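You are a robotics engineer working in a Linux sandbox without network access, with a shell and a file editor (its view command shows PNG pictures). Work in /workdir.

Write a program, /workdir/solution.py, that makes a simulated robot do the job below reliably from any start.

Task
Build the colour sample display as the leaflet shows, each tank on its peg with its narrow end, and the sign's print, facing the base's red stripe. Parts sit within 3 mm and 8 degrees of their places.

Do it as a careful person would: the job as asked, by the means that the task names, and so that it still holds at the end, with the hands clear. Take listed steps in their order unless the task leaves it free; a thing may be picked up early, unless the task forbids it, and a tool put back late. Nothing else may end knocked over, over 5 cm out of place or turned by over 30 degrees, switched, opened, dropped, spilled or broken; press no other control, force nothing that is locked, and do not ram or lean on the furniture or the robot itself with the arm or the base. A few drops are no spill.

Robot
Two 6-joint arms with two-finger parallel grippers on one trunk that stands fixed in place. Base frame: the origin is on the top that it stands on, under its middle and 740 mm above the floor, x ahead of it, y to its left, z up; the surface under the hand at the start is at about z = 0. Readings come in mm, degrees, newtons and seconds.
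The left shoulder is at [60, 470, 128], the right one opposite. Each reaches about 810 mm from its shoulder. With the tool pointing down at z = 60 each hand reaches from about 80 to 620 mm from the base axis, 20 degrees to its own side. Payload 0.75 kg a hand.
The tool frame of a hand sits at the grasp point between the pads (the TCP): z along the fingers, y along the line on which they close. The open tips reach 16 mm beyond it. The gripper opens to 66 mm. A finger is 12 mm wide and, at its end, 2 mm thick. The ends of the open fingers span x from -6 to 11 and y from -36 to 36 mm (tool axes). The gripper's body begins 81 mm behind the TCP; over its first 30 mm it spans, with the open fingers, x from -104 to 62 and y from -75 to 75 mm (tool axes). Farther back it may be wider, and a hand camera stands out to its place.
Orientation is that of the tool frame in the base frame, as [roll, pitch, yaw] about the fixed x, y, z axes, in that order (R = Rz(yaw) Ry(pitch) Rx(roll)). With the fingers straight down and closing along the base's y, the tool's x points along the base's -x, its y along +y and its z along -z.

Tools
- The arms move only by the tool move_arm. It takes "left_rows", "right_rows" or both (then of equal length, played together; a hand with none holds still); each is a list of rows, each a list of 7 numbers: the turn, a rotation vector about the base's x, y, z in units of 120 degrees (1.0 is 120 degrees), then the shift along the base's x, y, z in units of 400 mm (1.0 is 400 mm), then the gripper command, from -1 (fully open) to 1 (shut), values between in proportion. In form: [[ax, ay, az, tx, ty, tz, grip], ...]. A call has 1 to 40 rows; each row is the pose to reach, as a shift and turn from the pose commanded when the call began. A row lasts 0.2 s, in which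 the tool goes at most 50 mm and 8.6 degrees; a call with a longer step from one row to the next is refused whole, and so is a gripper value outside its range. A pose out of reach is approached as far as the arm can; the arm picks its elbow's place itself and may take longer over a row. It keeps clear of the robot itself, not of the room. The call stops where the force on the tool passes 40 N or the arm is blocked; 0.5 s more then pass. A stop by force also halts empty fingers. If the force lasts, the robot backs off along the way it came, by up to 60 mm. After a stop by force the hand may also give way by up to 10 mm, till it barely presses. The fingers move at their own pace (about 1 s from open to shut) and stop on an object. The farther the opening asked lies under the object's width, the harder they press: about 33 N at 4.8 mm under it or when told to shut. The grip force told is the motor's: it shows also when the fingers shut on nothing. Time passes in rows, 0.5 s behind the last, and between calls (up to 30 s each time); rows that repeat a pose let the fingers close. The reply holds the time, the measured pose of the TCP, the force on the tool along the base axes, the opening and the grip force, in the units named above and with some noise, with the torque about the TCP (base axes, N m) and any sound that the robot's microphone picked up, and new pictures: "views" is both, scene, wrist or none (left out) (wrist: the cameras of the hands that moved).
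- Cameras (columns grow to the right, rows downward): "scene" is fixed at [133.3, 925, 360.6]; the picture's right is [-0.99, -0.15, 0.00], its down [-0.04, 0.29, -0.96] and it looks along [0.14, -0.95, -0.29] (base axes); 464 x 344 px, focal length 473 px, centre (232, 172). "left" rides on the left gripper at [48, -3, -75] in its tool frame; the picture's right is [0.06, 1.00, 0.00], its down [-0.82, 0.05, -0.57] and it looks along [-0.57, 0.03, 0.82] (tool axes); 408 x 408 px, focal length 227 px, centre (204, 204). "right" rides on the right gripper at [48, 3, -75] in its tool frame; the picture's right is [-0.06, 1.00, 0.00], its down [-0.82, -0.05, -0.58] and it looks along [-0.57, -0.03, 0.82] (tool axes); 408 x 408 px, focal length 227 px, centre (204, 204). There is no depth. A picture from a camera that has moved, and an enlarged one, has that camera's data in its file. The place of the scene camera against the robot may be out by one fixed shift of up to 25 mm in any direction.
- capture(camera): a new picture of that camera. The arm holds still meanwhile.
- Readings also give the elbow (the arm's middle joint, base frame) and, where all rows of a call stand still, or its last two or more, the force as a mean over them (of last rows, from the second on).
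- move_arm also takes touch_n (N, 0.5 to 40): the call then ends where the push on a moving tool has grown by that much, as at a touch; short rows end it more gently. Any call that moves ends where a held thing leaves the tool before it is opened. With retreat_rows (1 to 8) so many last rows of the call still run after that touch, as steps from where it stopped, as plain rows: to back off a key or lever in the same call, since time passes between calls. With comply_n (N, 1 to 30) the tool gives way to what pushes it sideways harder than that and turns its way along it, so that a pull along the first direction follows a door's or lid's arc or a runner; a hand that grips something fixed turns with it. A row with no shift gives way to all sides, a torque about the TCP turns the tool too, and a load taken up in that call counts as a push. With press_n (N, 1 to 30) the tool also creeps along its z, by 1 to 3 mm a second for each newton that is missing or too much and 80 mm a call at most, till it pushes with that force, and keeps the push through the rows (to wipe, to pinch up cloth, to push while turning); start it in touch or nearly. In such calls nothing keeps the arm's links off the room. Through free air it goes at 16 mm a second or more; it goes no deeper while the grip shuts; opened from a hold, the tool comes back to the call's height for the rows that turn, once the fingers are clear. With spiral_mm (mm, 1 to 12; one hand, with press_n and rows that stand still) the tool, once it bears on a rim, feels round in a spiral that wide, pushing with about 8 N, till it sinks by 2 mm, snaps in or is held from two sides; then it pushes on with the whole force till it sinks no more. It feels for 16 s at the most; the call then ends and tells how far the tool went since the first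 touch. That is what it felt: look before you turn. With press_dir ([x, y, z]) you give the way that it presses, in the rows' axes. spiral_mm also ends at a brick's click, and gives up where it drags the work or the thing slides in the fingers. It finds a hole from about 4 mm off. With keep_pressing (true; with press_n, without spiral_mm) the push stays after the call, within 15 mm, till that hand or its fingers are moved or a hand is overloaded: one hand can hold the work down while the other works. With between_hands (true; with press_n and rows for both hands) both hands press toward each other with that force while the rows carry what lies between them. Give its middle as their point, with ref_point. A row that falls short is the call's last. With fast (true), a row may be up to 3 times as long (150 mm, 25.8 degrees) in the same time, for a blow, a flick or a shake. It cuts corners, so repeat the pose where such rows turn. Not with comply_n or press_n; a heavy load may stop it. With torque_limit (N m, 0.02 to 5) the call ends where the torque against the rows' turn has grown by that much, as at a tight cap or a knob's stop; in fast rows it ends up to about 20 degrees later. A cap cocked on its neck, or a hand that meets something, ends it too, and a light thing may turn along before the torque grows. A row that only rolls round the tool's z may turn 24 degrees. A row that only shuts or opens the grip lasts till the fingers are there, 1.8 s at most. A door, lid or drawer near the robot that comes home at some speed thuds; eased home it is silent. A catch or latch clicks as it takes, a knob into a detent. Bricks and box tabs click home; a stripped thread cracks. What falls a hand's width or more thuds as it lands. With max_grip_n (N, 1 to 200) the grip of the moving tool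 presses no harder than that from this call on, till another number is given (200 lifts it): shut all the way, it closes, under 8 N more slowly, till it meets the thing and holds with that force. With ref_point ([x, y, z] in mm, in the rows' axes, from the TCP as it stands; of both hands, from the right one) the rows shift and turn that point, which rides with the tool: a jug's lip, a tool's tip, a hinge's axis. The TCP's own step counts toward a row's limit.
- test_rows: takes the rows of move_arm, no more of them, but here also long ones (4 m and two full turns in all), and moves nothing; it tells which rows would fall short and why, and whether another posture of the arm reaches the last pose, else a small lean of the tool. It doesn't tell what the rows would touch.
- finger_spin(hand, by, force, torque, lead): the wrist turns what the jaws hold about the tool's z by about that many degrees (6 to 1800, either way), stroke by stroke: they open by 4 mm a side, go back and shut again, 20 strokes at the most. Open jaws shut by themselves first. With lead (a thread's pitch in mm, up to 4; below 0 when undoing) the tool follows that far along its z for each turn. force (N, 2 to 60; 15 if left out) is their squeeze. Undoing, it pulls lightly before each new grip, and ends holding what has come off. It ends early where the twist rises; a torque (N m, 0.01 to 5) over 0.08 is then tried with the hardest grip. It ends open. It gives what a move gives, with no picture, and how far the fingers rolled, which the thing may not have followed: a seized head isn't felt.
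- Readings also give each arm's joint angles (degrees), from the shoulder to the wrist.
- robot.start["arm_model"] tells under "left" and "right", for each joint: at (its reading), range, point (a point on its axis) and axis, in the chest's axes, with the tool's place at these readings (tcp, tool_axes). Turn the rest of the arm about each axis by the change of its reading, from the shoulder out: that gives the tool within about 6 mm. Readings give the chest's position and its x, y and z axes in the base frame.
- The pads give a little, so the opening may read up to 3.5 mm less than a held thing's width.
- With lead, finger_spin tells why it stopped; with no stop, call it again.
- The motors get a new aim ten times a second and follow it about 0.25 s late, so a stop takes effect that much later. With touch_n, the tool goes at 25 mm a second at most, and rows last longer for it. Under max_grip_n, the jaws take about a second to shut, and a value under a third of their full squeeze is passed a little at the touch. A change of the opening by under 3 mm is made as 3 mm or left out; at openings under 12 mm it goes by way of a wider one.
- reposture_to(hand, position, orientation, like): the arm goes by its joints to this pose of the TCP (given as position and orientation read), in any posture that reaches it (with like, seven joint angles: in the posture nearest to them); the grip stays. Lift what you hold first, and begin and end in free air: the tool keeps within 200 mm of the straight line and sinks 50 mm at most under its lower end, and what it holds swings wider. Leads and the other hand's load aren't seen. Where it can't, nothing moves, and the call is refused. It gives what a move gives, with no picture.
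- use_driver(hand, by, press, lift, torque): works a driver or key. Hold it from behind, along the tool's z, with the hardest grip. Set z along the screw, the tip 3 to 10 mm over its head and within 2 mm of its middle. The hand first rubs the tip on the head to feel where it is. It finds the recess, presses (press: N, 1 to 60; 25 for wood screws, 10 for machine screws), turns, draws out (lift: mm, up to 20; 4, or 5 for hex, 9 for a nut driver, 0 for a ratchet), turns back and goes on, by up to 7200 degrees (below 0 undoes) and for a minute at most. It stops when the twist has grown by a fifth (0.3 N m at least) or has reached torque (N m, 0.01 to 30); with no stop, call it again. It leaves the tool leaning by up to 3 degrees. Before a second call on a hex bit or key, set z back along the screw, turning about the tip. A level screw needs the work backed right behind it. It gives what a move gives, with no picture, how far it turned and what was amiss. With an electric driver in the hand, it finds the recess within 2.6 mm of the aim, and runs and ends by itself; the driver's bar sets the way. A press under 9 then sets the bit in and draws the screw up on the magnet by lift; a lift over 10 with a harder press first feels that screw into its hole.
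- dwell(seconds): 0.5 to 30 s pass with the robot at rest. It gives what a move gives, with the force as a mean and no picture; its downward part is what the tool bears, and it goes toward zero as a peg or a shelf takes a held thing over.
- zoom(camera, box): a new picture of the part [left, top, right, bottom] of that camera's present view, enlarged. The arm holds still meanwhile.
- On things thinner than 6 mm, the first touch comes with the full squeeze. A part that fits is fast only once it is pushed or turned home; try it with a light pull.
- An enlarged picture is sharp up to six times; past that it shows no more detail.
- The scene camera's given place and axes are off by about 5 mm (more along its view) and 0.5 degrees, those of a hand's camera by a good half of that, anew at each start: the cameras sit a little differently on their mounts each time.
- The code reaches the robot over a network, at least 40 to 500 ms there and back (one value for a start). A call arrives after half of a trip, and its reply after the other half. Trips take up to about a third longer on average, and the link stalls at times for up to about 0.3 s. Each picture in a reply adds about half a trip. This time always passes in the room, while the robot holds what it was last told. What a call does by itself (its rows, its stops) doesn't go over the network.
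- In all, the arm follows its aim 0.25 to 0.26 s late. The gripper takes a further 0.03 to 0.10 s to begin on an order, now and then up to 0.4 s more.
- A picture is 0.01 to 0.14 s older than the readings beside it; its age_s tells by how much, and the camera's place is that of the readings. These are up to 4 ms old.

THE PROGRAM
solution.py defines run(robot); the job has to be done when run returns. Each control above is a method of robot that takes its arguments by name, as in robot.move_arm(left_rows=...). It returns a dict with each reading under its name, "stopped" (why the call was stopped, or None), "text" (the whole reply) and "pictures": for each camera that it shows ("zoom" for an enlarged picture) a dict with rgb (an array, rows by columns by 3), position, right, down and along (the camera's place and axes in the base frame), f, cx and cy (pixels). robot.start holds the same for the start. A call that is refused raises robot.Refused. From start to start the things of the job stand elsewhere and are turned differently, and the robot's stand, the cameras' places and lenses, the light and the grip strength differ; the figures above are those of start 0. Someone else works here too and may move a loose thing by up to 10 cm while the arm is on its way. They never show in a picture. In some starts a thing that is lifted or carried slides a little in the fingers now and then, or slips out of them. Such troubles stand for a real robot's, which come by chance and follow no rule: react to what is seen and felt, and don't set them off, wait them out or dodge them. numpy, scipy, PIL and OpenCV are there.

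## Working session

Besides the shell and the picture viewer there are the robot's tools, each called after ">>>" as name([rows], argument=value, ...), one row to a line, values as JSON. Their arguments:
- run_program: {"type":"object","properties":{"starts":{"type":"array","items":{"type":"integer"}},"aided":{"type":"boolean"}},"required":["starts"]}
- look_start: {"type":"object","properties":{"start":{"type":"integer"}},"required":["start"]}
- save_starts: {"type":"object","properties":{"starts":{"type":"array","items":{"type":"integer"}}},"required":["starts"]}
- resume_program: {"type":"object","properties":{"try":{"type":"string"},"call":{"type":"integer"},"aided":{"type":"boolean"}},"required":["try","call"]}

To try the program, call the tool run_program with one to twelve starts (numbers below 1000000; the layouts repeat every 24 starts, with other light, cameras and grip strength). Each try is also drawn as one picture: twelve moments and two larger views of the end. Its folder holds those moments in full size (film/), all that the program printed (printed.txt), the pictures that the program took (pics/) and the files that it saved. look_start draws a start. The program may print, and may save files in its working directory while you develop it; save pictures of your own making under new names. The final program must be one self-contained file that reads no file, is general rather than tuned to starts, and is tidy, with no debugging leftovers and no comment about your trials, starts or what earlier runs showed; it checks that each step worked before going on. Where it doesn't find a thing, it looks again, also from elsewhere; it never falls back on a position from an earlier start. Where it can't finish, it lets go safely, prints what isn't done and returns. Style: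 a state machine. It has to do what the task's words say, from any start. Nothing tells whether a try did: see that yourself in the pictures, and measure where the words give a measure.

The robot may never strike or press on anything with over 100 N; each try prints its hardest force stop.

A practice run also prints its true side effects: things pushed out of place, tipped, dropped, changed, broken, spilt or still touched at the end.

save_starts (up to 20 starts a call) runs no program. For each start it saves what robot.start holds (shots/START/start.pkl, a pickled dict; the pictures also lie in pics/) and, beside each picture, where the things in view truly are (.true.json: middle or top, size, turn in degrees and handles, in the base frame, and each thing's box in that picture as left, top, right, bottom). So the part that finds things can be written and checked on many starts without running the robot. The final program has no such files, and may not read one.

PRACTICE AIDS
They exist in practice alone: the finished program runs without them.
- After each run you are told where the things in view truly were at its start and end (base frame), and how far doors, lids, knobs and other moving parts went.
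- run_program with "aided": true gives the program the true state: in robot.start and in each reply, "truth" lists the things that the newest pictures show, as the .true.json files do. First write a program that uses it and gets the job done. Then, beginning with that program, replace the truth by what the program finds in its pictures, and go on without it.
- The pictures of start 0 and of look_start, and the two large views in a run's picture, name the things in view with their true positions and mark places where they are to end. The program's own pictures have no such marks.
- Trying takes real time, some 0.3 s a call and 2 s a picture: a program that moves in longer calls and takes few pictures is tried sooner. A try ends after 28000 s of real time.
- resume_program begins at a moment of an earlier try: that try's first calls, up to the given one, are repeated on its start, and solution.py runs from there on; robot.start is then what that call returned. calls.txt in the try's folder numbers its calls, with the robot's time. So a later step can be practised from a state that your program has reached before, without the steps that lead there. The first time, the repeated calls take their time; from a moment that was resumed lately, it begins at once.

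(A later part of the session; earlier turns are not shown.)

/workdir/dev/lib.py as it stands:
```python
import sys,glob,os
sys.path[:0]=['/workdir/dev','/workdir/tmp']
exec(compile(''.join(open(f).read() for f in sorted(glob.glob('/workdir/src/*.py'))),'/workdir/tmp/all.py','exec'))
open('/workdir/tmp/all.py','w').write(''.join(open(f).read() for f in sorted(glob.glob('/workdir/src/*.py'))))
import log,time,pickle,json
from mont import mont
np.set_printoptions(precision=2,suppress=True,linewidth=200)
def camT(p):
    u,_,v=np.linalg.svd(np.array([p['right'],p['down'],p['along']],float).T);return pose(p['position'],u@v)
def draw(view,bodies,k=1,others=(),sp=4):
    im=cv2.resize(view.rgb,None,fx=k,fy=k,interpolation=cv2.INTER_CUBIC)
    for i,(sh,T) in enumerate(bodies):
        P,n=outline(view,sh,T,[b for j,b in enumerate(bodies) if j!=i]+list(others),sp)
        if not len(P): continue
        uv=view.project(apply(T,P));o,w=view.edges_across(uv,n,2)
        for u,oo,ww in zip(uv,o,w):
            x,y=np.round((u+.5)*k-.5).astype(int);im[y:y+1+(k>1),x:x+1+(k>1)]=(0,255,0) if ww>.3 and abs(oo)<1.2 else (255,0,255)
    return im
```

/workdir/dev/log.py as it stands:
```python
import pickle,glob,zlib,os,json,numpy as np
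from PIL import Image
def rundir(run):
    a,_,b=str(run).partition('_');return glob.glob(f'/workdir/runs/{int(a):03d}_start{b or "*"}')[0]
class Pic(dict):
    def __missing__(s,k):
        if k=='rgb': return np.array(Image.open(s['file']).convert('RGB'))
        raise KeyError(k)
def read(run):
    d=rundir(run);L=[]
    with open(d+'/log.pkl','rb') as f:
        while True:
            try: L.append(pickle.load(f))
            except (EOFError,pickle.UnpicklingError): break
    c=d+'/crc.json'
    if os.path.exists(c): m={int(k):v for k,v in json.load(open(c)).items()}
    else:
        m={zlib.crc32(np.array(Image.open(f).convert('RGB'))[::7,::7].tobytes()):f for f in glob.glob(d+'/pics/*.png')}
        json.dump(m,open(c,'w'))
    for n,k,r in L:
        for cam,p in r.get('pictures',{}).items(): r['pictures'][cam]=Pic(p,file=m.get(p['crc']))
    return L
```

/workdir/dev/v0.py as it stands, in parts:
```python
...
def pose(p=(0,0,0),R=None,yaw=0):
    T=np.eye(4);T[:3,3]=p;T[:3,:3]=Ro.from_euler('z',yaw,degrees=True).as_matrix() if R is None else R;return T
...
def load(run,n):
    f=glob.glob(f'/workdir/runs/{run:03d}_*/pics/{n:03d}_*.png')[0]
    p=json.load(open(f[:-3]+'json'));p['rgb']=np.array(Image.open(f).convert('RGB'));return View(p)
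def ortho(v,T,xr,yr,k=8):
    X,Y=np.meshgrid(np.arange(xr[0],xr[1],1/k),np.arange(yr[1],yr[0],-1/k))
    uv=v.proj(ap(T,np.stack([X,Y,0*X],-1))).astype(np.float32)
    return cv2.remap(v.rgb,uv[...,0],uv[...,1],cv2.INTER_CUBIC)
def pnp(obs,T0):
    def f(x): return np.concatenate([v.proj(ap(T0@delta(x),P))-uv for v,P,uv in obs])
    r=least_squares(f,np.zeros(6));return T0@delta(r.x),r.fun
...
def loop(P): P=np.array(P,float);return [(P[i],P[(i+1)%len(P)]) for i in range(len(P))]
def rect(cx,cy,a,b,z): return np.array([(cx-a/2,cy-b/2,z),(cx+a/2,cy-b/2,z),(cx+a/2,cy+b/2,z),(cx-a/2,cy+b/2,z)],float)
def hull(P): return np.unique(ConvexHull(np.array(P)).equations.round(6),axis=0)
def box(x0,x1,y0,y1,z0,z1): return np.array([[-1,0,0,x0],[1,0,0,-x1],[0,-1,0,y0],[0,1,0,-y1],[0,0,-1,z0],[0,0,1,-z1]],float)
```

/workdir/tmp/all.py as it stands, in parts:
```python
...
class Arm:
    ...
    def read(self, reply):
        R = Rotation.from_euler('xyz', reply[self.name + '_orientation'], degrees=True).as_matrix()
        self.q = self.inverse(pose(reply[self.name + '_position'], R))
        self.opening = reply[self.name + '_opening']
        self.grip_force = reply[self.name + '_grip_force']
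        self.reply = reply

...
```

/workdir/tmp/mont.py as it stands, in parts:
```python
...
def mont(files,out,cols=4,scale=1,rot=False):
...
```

```bash
cd /workdir && ls runs/008_start0/pics | tr '\n' ' '; python3 tmp/mont.py 8 1-8 4 1; cp tmp/m.png tmp/m1.png;  python3 tmp/mont.py 8 9-24 6 0.7; cp tmp/m.png tmp/m2.png
```

```text
000_left.json 000_left.png 000_right.json 000_right.png 000_scene.json 000_scene.png 004_zoom.json 004_zoom.png 005_zoom.json 005_zoom.png 006_zoom.json 006_zoom.png 007_zoom.json 007_zoom.png 008_zoom.json 008_zoom.png 009_zoom.json 009_zoom.png 011_zoom.json 011_zoom.png 013_zoom.json 013_zoom.png 016_right.json 016_right.png 018_zoom.json 018_zoom.png 020_right.json 020_right.png 021_zoom.json 021_zoom.png 023_right.json 023_right.png 025_zoom.json 025_zoom.png 027_right.json 027_right.png 028_zoom.json 028_zoom.png 030_right.json 030_right.png 032_zoom.json 032_zoom.png 034_right.json 034_right.png 035_zoom.json 035_zoom.png 041_zoom.json 041_zoom.png 042_zoom.json 042_zoom.png 046_zoom.json 046_zoom.png 047_zoom.json 047_zoom.png 058_zoom.json 058_zoom.png 059_left.json 059_left.png 061_left.json 061_left.png 062_left.json 062_left.png 065_zoom.json 065_zoom.png 066_zoom.json 066_zoom.png 067_zoom.json 067_zoom.png 068_zoom.json 068_zoom.png 069_zoom.json 069_zoom.png 072_zoom.json 072_zoom.png 084_left.json 084_left.png 094_zoom.json 094_zoom.png 102_right.json 102_right.png 103_zoom.json 103_zoom.png 106_zoom.json 106_zoom.png 110_zoom.json 110_zoom.png 111_left.json 111_left.png 113_zoom.json 113_zoom.png 115_zoom.json 115_zoom.png 
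```

View /workdir/tmp/m1.png

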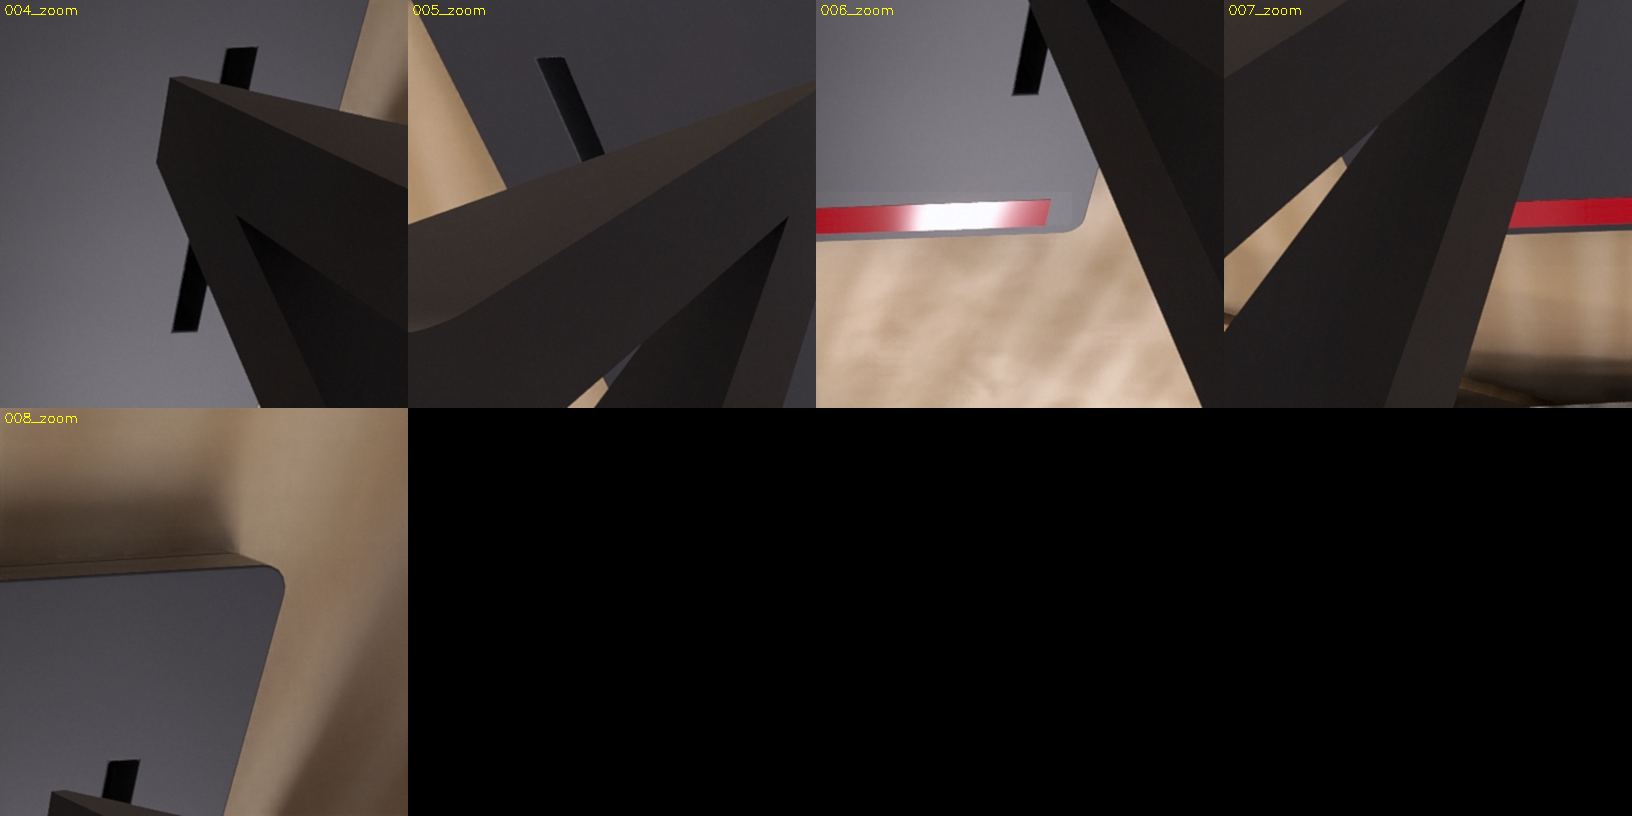

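View /workdir/tmp/m2.png

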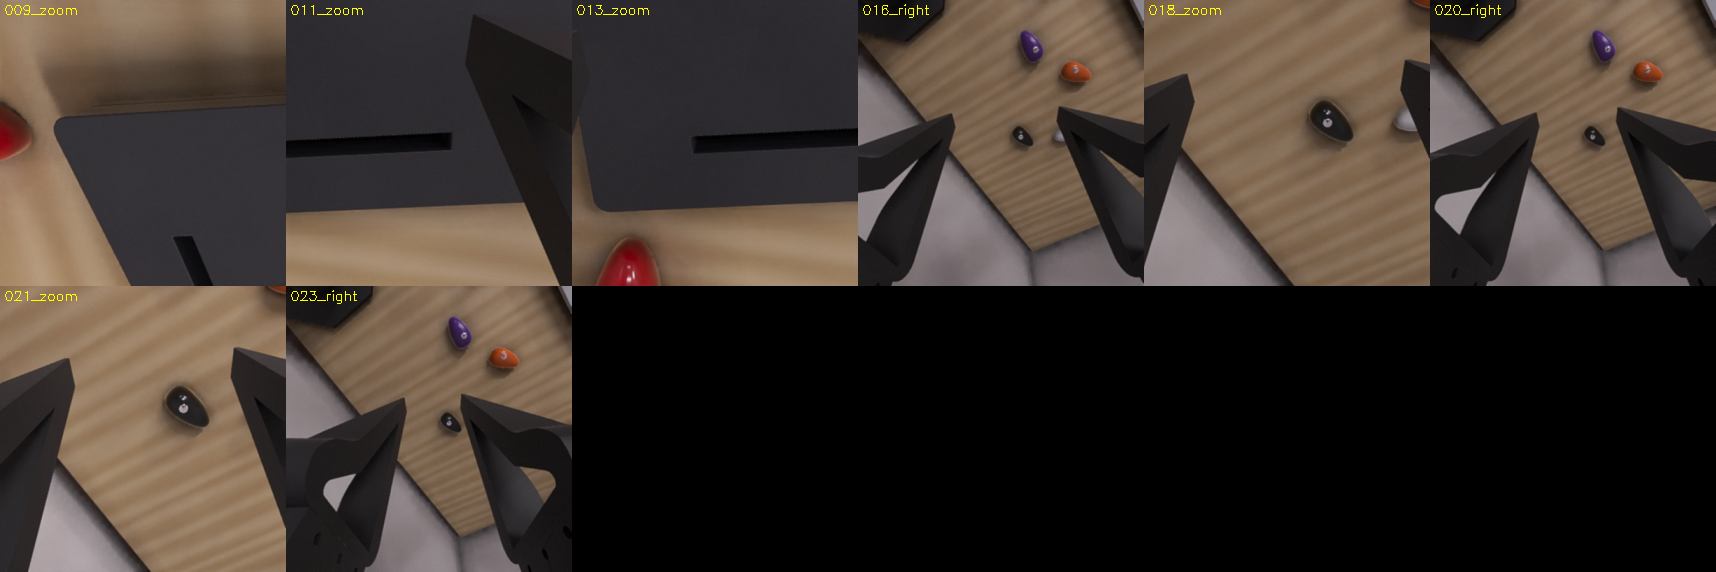

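```bash
cd /workdir && python3 tmp/mont.py 8 34-62 4 0.9; cp tmp/m.png tmp/m1.png;  python3 tmp/mont.py 8 65-115 5 0.85; cp tmp/m.png tmp/m2.png
```

```text
(no output)
```

View /workdir/tmp/m1.png

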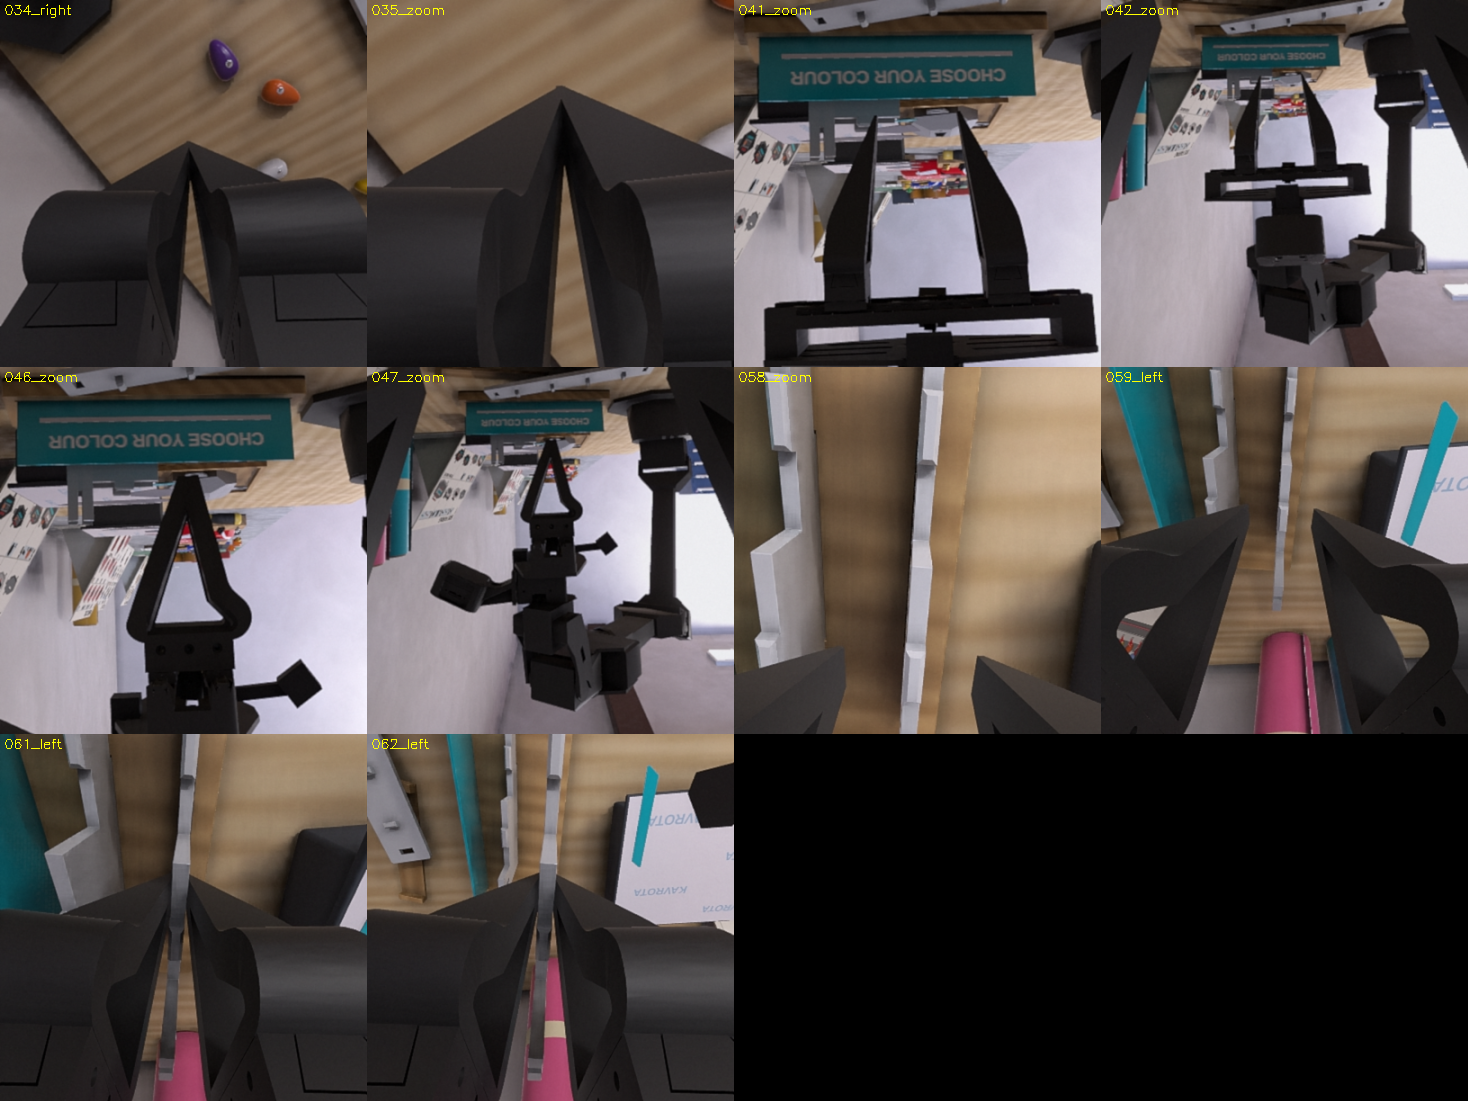

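View /workdir/tmp/m2.png

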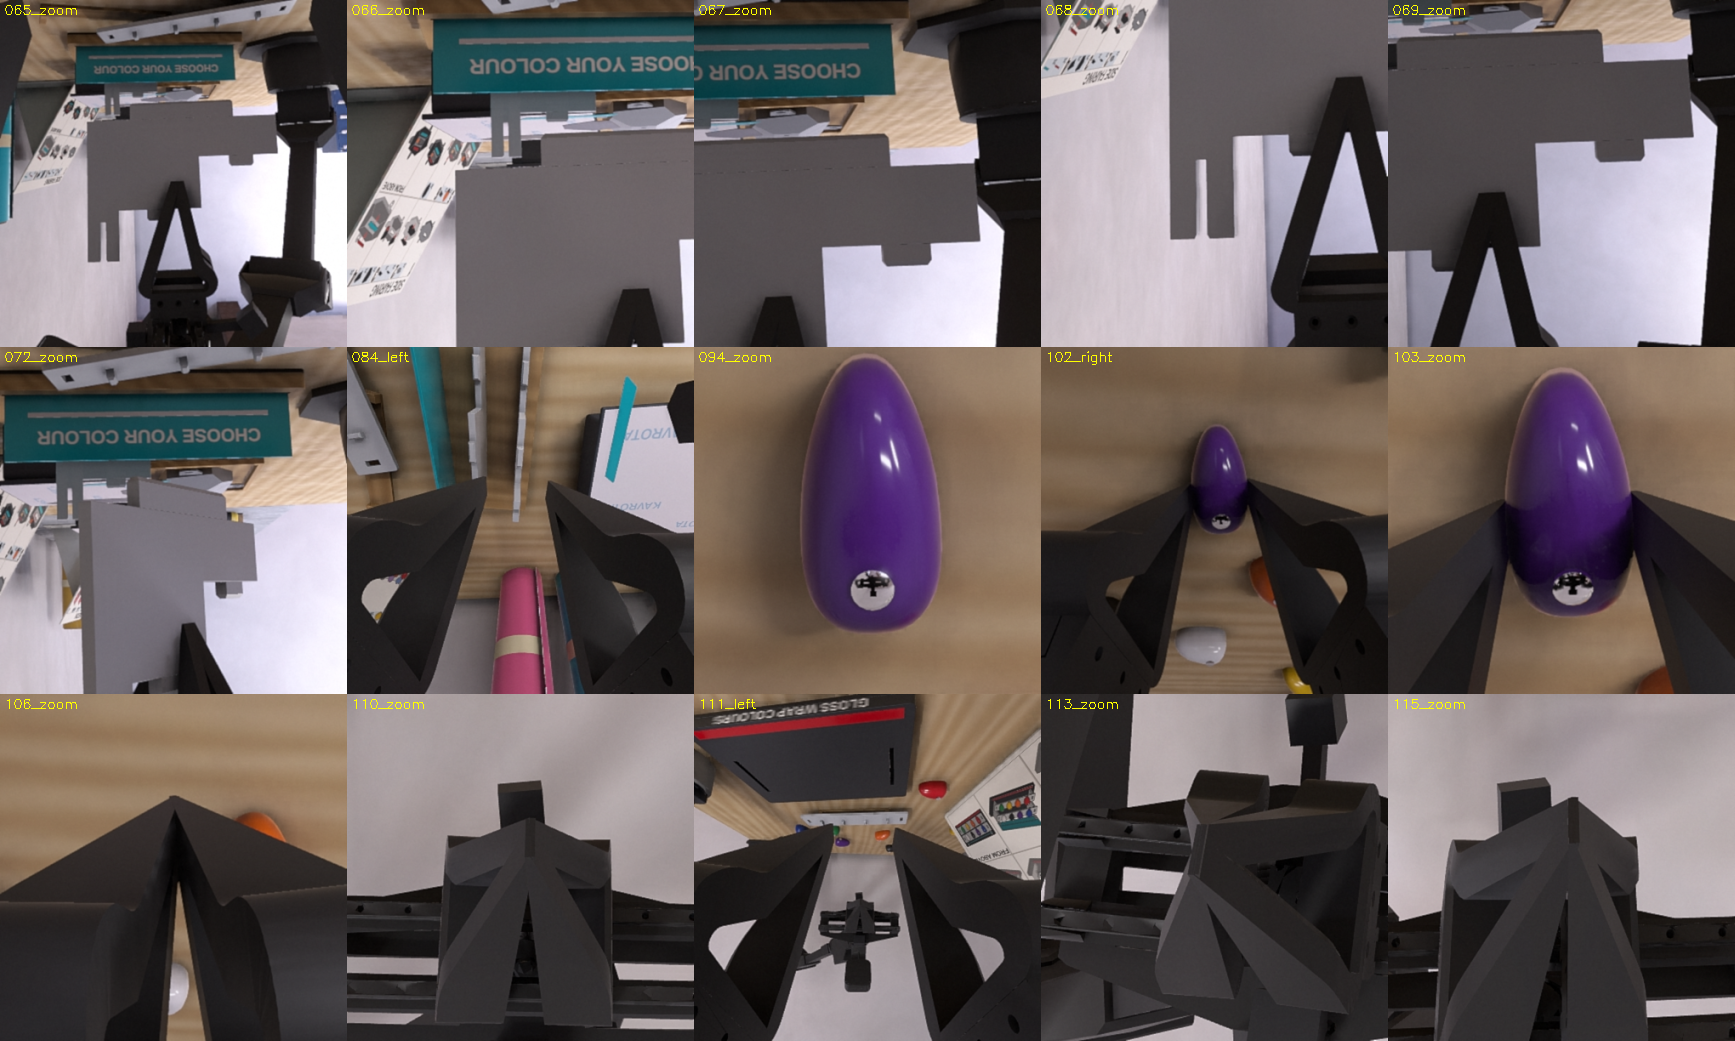

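```bash
cd /workdir && cat > tmp/q.py <<'E'
exec(open('/workdir/dev/lib.py').read())
Lg=log.read('8_0')
i=0
for n,k,r in Lg:
    if n in('move_arm',) and r['time']>78 and r['time']<110:
        rows=k.get('right_rows')
        if rows: print(r['time'],len(rows),np.array(rows[-1][3:6])*400,r['right_position'],r['right_orientation'],r['right_opening'],r['right_grip_force'],r['stopped'],[ (kk,r[kk]) for kk in r if not kk.startswith(('left_','right_','chest')) and kk not in('text','pictures','time','stopped')])
E
python3 tmp/q.py
```

```text
89.0 14 [  -1.03 -106.23  -49.55] [293.0, -336.6, 120.7] [-179.3, 0.6, -175.0] 65.9 0.0 None [("right joints allow a turn about the tool's z of", [140.0, -200.0])]
90.5 4 [ -4.25  -2.5  -63.86] [293.1, -335.9, 60.7] [-179.2, 0.6, -175.1] 65.9 0.1 None [("right joints allow a turn about the tool's z of", [150.0, -200.0])]
91.6 2 [1.   0.21 7.99] [291.5, -335.8, 63.0] [-179.7, 0.9, -174.3] 65.9 0.0 None [("right joints allow a turn about the tool's z of", [150.0, -200.0])]
92.7 2 [ 3.82  1.36 -3.54] [292.3, -336.6, 61.3] [-179.3, 0.9, -174.7] 65.9 0.1 None [("right joints allow a turn about the tool's z of", [150.0, -200.0])]
93.8 2 [0.31 1.09 7.53] [292.9, -335.5, 65.3] [-179.9, 1.5, -174.1] 65.9 0.0 None [("right joints allow a turn about the tool's z of", [150.0, -200.0])]
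94.8 2 [-3.05 -2.09 -9.71] [292.4, -336.0, 60.9] [-179.1, 1.0, -175.0] 65.9 0.1 None [("right joints allow a turn about the tool's z of", [150.0, -200.0])]
95.9 2 [ 2.03 -0.73  8.22] [290.9, -335.4, 64.6] [-179.6, 1.0, -174.1] 65.9 0.1 None [("right joints allow a turn about the tool's z of", [150.0, -200.0])]
97.7 4 [ -3.74  -2.89 -51.08] [289.8, -336.9, 20.0] [-179.6, 0.5, -174.6] 65.9 0.1 None [("right joints allow a turn about the tool's z of", [150.0, -200.0])]
98.8 2 [ 7.63  6.84 12.4 ] [292.0, -336.2, 24.4] [-179.7, 1.2, -174.8] 65.9 0.1 None [("right joints allow a turn about the tool's z of", [150.0, -200.0])]
99.9 2 [-1.3  -0.79 -8.2 ] [292.6, -335.0, 21.9] [-179.8, 1.0, -173.7] 65.9 0.1 None [("right joints allow a turn about the tool's z of", [150.0, -200.0])]
101.0 2 [ 0.03 -1.37  5.87] [292.4, -336.4, 22.9] [-179.4, 0.7, -174.6] 65.9 0.1 None [("right joints allow a turn about the tool's z of", [150.0, -200.0])]
102.1 2 [-5.35 -1.37 -5.04] [291.8, -336.7, 21.9] [-179.4, 0.9, -174.3] 65.9 0.1 None [("right joints allow a turn about the tool's z of", [150.0, -200.0])]
103.2 2 [5.26 2.72 2.55] [291.5, -334.9, 22.3] [-179.9, 0.7, -174.4] 65.9 0.1 None [("right joints allow a turn about the tool's z of", [150.0, -200.0])]
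104.7 1 [0. 0. 0.] [292.0, -334.8, 22.6] [-180.0, 0.8, -174.6] 27.9 33.2 None [("right joints allow a turn about the tool's z of", [150.0, -200.0])]
107.0 4 [ -1.02  -3.27 104.59] [294.0, -338.8, 124.5] [-179.2, 1.1, -175.0] 0.0 24.6 stopped in row 4 (right hand): the held thing left the tool; the commanded pose is now the measured one [("right joints allow a turn about the tool's z of", [150.0, -200.0]), ('stopped in row 4 (right hand)', 'the held thing left the tool; the commanded pose is now the measured one')]
```

View /workdir/runs/008_start0/film.png

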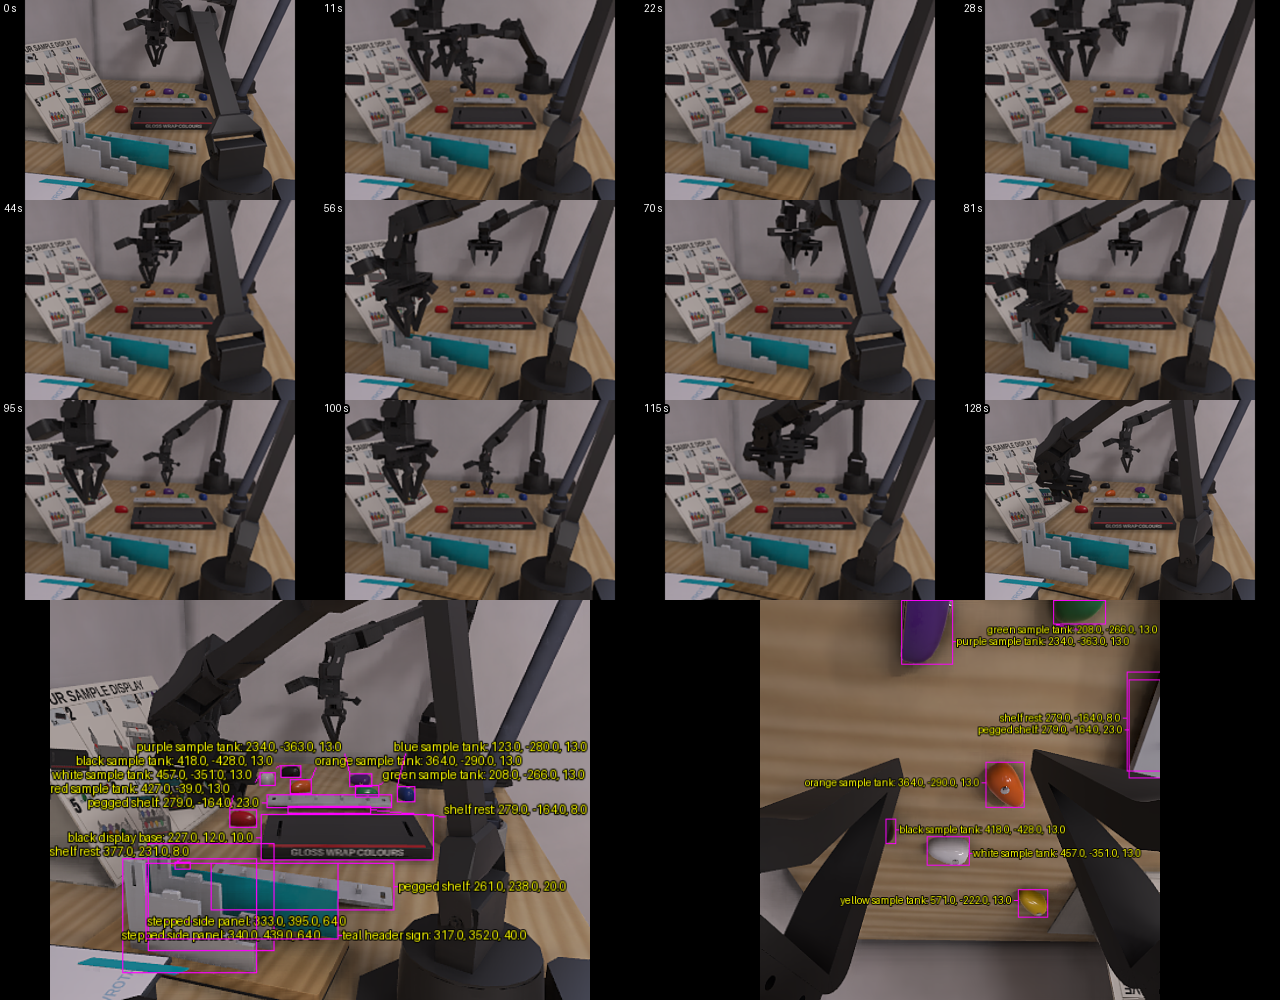

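```bash
cd /workdir && cat dev/v0.py dev/g_shelf.py dev/g_base.py; sed -n 85,110p runs/008_start0/calls.txt | cut -c1-150
```

```text
"""first edge fitter, for measuring geometry"""
import numpy as np, cv2, json, glob
from PIL import Image
from scipy.spatial.transform import Rotation as Ro
from scipy.spatial import ConvexHull
from scipy.optimize import least_squares
np.set_printoptions(precision=2,suppress=True,linewidth=200)
def pose(p=(0,0,0),R=None,yaw=0):
    T=np.eye(4);T[:3,3]=p;T[:3,:3]=Ro.from_euler('z',yaw,degrees=True).as_matrix() if R is None else R;return T
def ap(T,P): return np.asarray(P)@T[:3,:3].T+T[:3,3]
def delta(x): return pose(x[3:],Ro.from_rotvec(x[:3],degrees=True).as_matrix())
class View:
    def __init__(s,p):
        s.rgb=p['rgb'];R=np.array([p['right'],p['down'],p['along']],float).T
        u,_,v=np.linalg.svd(R);s.T=pose(p['position'],u@v);s.f=p['f'];s.c=np.array([p['cx'],p['cy']])-0.5
        s.img=cv2.GaussianBlur(np.sqrt(s.rgb.astype(np.float32)+4)*16,(0,0),0.8)
    def proj(s,P):
        c=(np.asarray(P)-s.T[:3,3])@s.T[:3,:3];return c[...,:2]/np.maximum(c[...,2:],1e-3)*s.f+s.c
    def ray(s,uv):
        uv=np.asarray(uv,float);d=np.concatenate([(uv-s.c)/s.f,np.ones(uv.shape[:-1]+(1,))],-1);return d@s.T[:3,:3].T
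def load(run,n):
    f=glob.glob(f'/workdir/runs/{run:03d}_*/pics/{n:03d}_*.png')[0]
    p=json.load(open(f[:-3]+'json'));p['rgb']=np.array(Image.open(f).convert('RGB'));return View(p)
def ortho(v,T,xr,yr,k=8):
    X,Y=np.meshgrid(np.arange(xr[0],xr[1],1/k),np.arange(yr[1],yr[0],-1/k))
    uv=v.proj(ap(T,np.stack([X,Y,0*X],-1))).astype(np.float32)
    return cv2.remap(v.rgb,uv[...,0],uv[...,1],cv2.INTER_CUBIC)
def pnp(obs,T0):
    def f(x): return np.concatenate([v.proj(ap(T0@delta(x),P))-uv for v,P,uv in obs])
    r=least_squares(f,np.zeros(6));return T0@delta(r.x),r.fun
def sample(edges,v,T,solids,step=5):
    out=[]
    for i,(a,b) in enumerate(edges):
        L=np.linalg.norm(b-a);t=np.linspace(0,1,int(L*8)+3);P=a+t[:,None]*(b-a);uv=v.proj(ap(T,P))
        s=np.r_[0,np.cumsum(np.linalg.norm(np.diff(uv,axis=0),axis=1))]
        if s[-1]<7 or s[-1]>1e5: continue
        n=max(1,int((s[-1]-6)/step));tt=np.interp(3+(np.arange(n)+.5)/n*(s[-1]-6),s,t)
        out+= [(i,x) for x in tt]
    if not out: return np.zeros(0,int),np.zeros(0)
    i=np.array([o[0] for o in out]);t=np.array([o[1] for o in out])
    P=edges[i,0]+t[:,None]*(edges[i,1]-edges[i,0]);uv=v.proj(ap(T,P))
    ok=(uv>4).all(1)&(uv<np.array(v.rgb.shape[1::-1])-5).all(1)
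    e=ap(np.linalg.inv(T),v.T[:3,3])
    for S in solids:
        a=P@S[:,:3].T+S[:,3]+0.05;b=e@S[:,:3].T+S[:,3]+0.05
        tt=a/(a-b+1e-12);lo=np.where(a>b,tt,0).max(1);hi=np.where(a<b,tt,1).min(1)
        ok&=~(np.maximum(lo,0)<np.minimum(hi,1))
    if hasattr(v,'mask'):
        ok&=~v.mask(uv)
    return i[ok],t[ok]
def measure(v,uv,n,R):
    s=np.arange(-R-1,R+1.01,.5);tg=np.stack([-n[:,1],n[:,0]],1)
    pr=0
    for k in (-2,0,2):
        q=(uv[:,None]+s[None,:,None]*n[:,None]+k*tg[:,None]).astype(np.float32)
        pr=pr+cv2.remap(v.img,q[...,0],q[...,1],cv2.INTER_CUBIC,borderMode=cv2.BORDER_REPLICATE)/3
    g=np.linalg.norm(pr[:,2:]-pr[:,:-2],axis=2);s=s[1:-1]
    pk=(g[:,1:-1]>=g[:,2:])&(g[:,1:-1]>g[:,:-2])
    sc=np.where(pk,g[:,1:-1]*np.exp(-.5*(s[1:-1]/(R*.6))**2),0);j=sc.argmax(1)+1;r=np.arange(len(g))
    a,b,c=g[r,j-1],g[r,j],g[r,j+1]
    return s[j]+.25*(a-c)/(a-2*b+c-1e-9),np.where(sc.max(1)>0,b,0)
def joint_fit(model,par,free,groups,Rs=(8,5,3,2),thr=2.5):
    """groups: list of [views,T]"""
    par=dict(par)
    for R in Rs:
        E,S=model(par);obs=[]
        for gi,(vs,T) in enumerate(groups):
            for v in vs:
                i,t=sample(E,v,T,S)
                if not len(i): continue
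                P=E[i,0]+t[:,None]*(E[i,1]-E[i,0]);uv=v.proj(ap(T,P));d=v.proj(ap(T,P+1e-3*(E[i,1]-E[i,0])))-uv
                n=np.stack([-d[:,1],d[:,0]],1);n/=np.linalg.norm(n,axis=1)[:,None]
                o,g=measure(v,uv,n,R);k=g>thr
                obs.append((gi,v,i[k],t[k],n[k],(uv+n*o[:,None])[k]))
        def f(x):
            p=dict(par);p.update(zip(free,x[:len(free)]));E,_=model(p,False);r=[]
            for gi,v,i,t,n,m in obs:
                T=groups[gi][1]@delta(x[len(free)+6*gi:][:6]);P=E[i,0]+t[:,None]*(E[i,1]-E[i,0])
                r.append(((v.proj(ap(T,P))-m)*n).sum(1))
            return np.concatenate(r+[(x[:len(free)]-x0[:len(free)])*.3])
        x0=np.r_[[par[k] for k in free],np.zeros(6*len(groups))]
        r=least_squares(f,x0,loss='cauchy',f_scale=R/5,max_nfev=25)
        par.update(zip(free,r.x[:len(free)]))
        for gi,g in enumerate(groups): g[1]=g[1]@delta(r.x[len(free)+6*gi:][:6])
    print('n',len(r.fun),'med',np.median(abs(r.fun)),{k:round(float(par[k]),2) for k in free})
    return par
def draw(model,par,v,T,k=2):
    E,S=model(par);im=cv2.resize(v.rgb,None,fx=k,fy=k,interpolation=cv2.INTER_CUBIC)
    i,t=sample(E,v,T,S,4)
    if len(i):
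      for u in v.proj(ap(T,E[i,0]+t[:,None]*(E[i,1]-E[i,0]))): cv2.circle(im,tuple(np.round((u+.5)*k-.5).astype(int)),1,(0,255,0),-1)
    return im
def loop(P): P=np.array(P,float);return [(P[i],P[(i+1)%len(P)]) for i in range(len(P))]
def rect(cx,cy,a,b,z): return np.array([(cx-a/2,cy-b/2,z),(cx+a/2,cy-b/2,z),(cx+a/2,cy+b/2,z),(cx-a/2,cy+b/2,z)],float)
def hull(P): return np.unique(ConvexHull(np.array(P)).equations.round(6),axis=0)
def box(x0,x1,y0,y1,z0,z1): return np.array([[-1,0,0,x0],[1,0,0,-x1],[0,-1,0,y0],[0,1,0,-y1],[0,0,-1,z0],[0,0,1,-z1]],float)
import sys;sys.path[:0]=['dev','tmp']
from v0 import *
from mont import mont
def shelf(p,sol=True):
    L,W,t=254,p['W'],p['t'];E=[];S=[]
    for z in (0,-t):
        E+=[((-L/2+3,s*W/2,z),(L/2-3,s*W/2,z)) for s in(-1,1)]+[((s*L/2,-W/2+3,z),(s*L/2,W/2-3,z)) for s in(-1,1)]
        for s in (-1,1): E+=loop(rect(s*p['hx'],p['hy'],p['ha'],p['hb'],z))
    for k in range(4):
        x=p['p%d'%k];a=rect(x,p['py'],p['pa'],p['pb'],0);b=rect(x,p['py'],p['pa'],p['pb'],p['ph']-p['pc']);c=rect(x,p['py'],p['pa']-2*p['pd'],p['pb']-2*p['pd'],p['ph'])
        E+=loop(a)+loop(b)+loop(c)+list(zip(a,b))
        if sol:S.append(hull(np.vstack([a,b,c])))
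    h0,h1=p['hx']-p['ha']/2,p['hx']+p['ha']/2
    S+=[box(-h0,h0,-W/2,W/2,-t,0),box(h1,L/2,-W/2,W/2,-t,0),box(-L/2,-h1,-W/2,W/2,-t,0),box(-L/2,L/2,p['hy']+p['hb']/2,W/2,-t,0),box(-L/2,L/2,-W/2,p['hy']-p['hb']/2,-t,0)]
    return np.array(E,float),S
par=dict(W=56,t=6,hx=113,hy=0,ha=7.5,hb=20,p0=-78,p1=-26,p2=26,p3=78,py=0,pa=5,pb=14,ph=8.5,pc=1.5,pd=1.2)
if __name__=='__main__':
    V=[load(5,n) for n in (22,23,24,25,26,27)]
    k=1/.95
    T,r=pnp([(V[0],[-127,-28,0],np.array([826-776,532-388])*k),(V[0],[-127,28,0],np.array([1145-776,506-388])*k),(V[5],[127,-28,0],np.array([861-776,1053-776])*k),(V[5],[127,28,0],np.array([1134-776,1042-776])*k)],pose((279,-164,22),yaw=9))
    print(T,r)
    o=np.max([ortho(v,T,(-130,130),(-30,30),7) for v in V],0)
    Image.fromarray(o).save('tmp/m.png')
    np.save('tmp/Tshelf.npy',T)
import sys;sys.path[:0]=['dev','tmp']
from v0 import *
from mont import mont
import log
def base(p,sol=True):
    E=[];c=p['c']
    for z,i in ((0,p['i']),(-20,0)):
        L,W=140-i,88-i
        E+=[((-L+c,s*W,z),(L-c,s*W,z)) for s in(-1,1)]+[((s*L,-W+c,z),(s*L,W-c,z)) for s in(-1,1)]
    for s in (-1,1): E+=loop(rect(s*p['hx'],p['hy'],p['ha'],p['hb'],0))
    E+=loop(rect(0,p['sy'],p['sa'],p['sb'],p['sz']))
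    return np.array(E,float),[box(-140+p['i'],140-p['i'],-88+p['i'],88-p['i'],-20,0)]
if __name__=='__main__':
    L=log.read('6_0');V=[]
    for i,(n,k,r) in enumerate(L):
        if n=='note' and k[0]=='pose': V.append(View(L[i+1][2]['pictures'][k[1]]))
    T=pose((227,12,20),yaw=-170)
    par=dict(c=6,i=0,hx=114,hy=5,ha=7.2,hb=80,sy=-76,sa=256,sb=12,sz=0)
    mont([draw(base,par,v,T,1) for v in V[:8]+V[36:44]],'tmp/m.png',4)
85 103.2 s move_arm
86 104.7 s move_arm
87 104.9 s zoom
88 107.0 s move_arm
89 107.2 s zoom
90 110.6 s move_arm
91 114.5 s move_arm
92 114.7 s zoom
93 115.0 s capture
94 116.8 s move_arm
95 117.0 s zoom
96 118.8 s move_arm
97 119.0 s zoom
98 122.2 s move_arm
99 124.2 s move_arm
100 125.9 s move_arm
101 127.5 s move_arm
```

```bash
cd /workdir && cat > dev/g_panel.py <<'E'
import sys;sys.path[:0]=['dev','tmp']
from v0 import *
from mont import mont
import log
def prism(prof,h):
    A=np.array([(-h,y,z) for y,z in prof]);B=A*[-1,1,1]
    return loop(A)+loop(B)+list(zip(A,B))
def panel(p,sol=True):
    y0,y1=-73,73;h=p['h'];c=p['fc']
    prof=[(y0,0),(y1,0),(y1,p['top']),(p['f']+p['fw']/2+c,p['top']),(p['f']+p['fw']/2,p['top']-p['fd']),(p['f']+p['fw']/2,p['fz']),(p['f']-p['fw']/2,p['fz']),(p['f']-p['fw']/2,p['top']-p['fd']),(p['f']-p['fw']/2-c,p['top']),(p['yp'],p['top']),(p['yp'],p['z2']),(p['ys'],p['z2']),(p['ys'],p['z1']),(y0,p['z1'])]
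    E=prism(prof,h);S=[box(-h,h,y0,y1,0,p['z1']),box(-h,h,p['ys'],y1,0,p['z2']),box(-h,h,p['yp'],y1,0,p['fz']),box(-h,h,p['yp'],p['f']-p['fw']/2,0,p['top']),box(-h,h,p['f']+p['fw']/2,y1,0,p['top'])]
    for y,z,w,l,cd,ch in ((p['t1'],p['z1'],p['tw'],p['th'],p['cd'],p['ch']),(p['t2'],p['z2'],p['tw'],p['th'],p['cd'],p['ch']),(p['by'],0,p['bw'],-p['bd'],p['bcd'],-p['bch'])):
        a=rect(0,y,2*h,w,z);b=rect(0,y,2*h,w,z+l-ch);cc=rect(0,y,2*h-2*cd,w-2*cd,z+l)
        E+=loop(cc)+list(zip(a,b))+list(zip(b,cc))+loop(b)
        if sol:S.append(hull(np.vstack([a,b,cc])))
    return np.array(E,float),S
par=dict(h=3,top=104,f=61,fw=4,fc=1,fd=1.5,fz=76,yp=49,z2=68,ys=-13,z1=28,t1=-45,t2=18,tw=18,th=7,cd=1.4,ch=2,by=0,bw=80,bd=13,bcd=1.4,bch=2)
if __name__=='__main__':
    V=[load(8,n) for n in (65,66,67,68,69)]
    k=1/.85
    obs=[(V[0],[3,73,104],np.array([88,262])*k),(V[0],[3,73,0],np.array([88,124])*k),(V[0],[3,-73,0],np.array([275,115])*k),(V[0],[3,-73,28],np.array([277,152])*k),(V[0],[3,-13,68],np.array([200,207])*k)]
    T,r=pnp(obs,pose((300,30,160),yaw=-90));print(T,r)
    P=T@np.array([[0,0,1,3],[1,0,0,0],[0,1,0,0],[0,0,0,1.]])
    o=[ortho(v,P,(-80,80),(-20,110),5) for v in V]
    for im in o:
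        for y in range(-80,81,10): im[::6,min(799,(y+80)*5)]=(255,255,0)
        for z in range(-20,111,10): im[min(649,(110-z)*5),::6]=(255,255,0)
    mont([o[1],o[2],o[3],o[0]],'tmp/m.png',2);np.save('tmp/Tpanel.npy',T)
E
python3 dev/g_panel.py
```

```text
[[  0.08   1.    -0.01 282.72]
 [ -1.     0.08  -0.02  31.07]
 [ -0.02   0.02   1.   154.42]
 [  0.     0.     0.     1.  ]] [ 0.14 -0.45  0.14 -0.9  -1.28 -0.24  0.33 -0.47  0.65  1.99]
```

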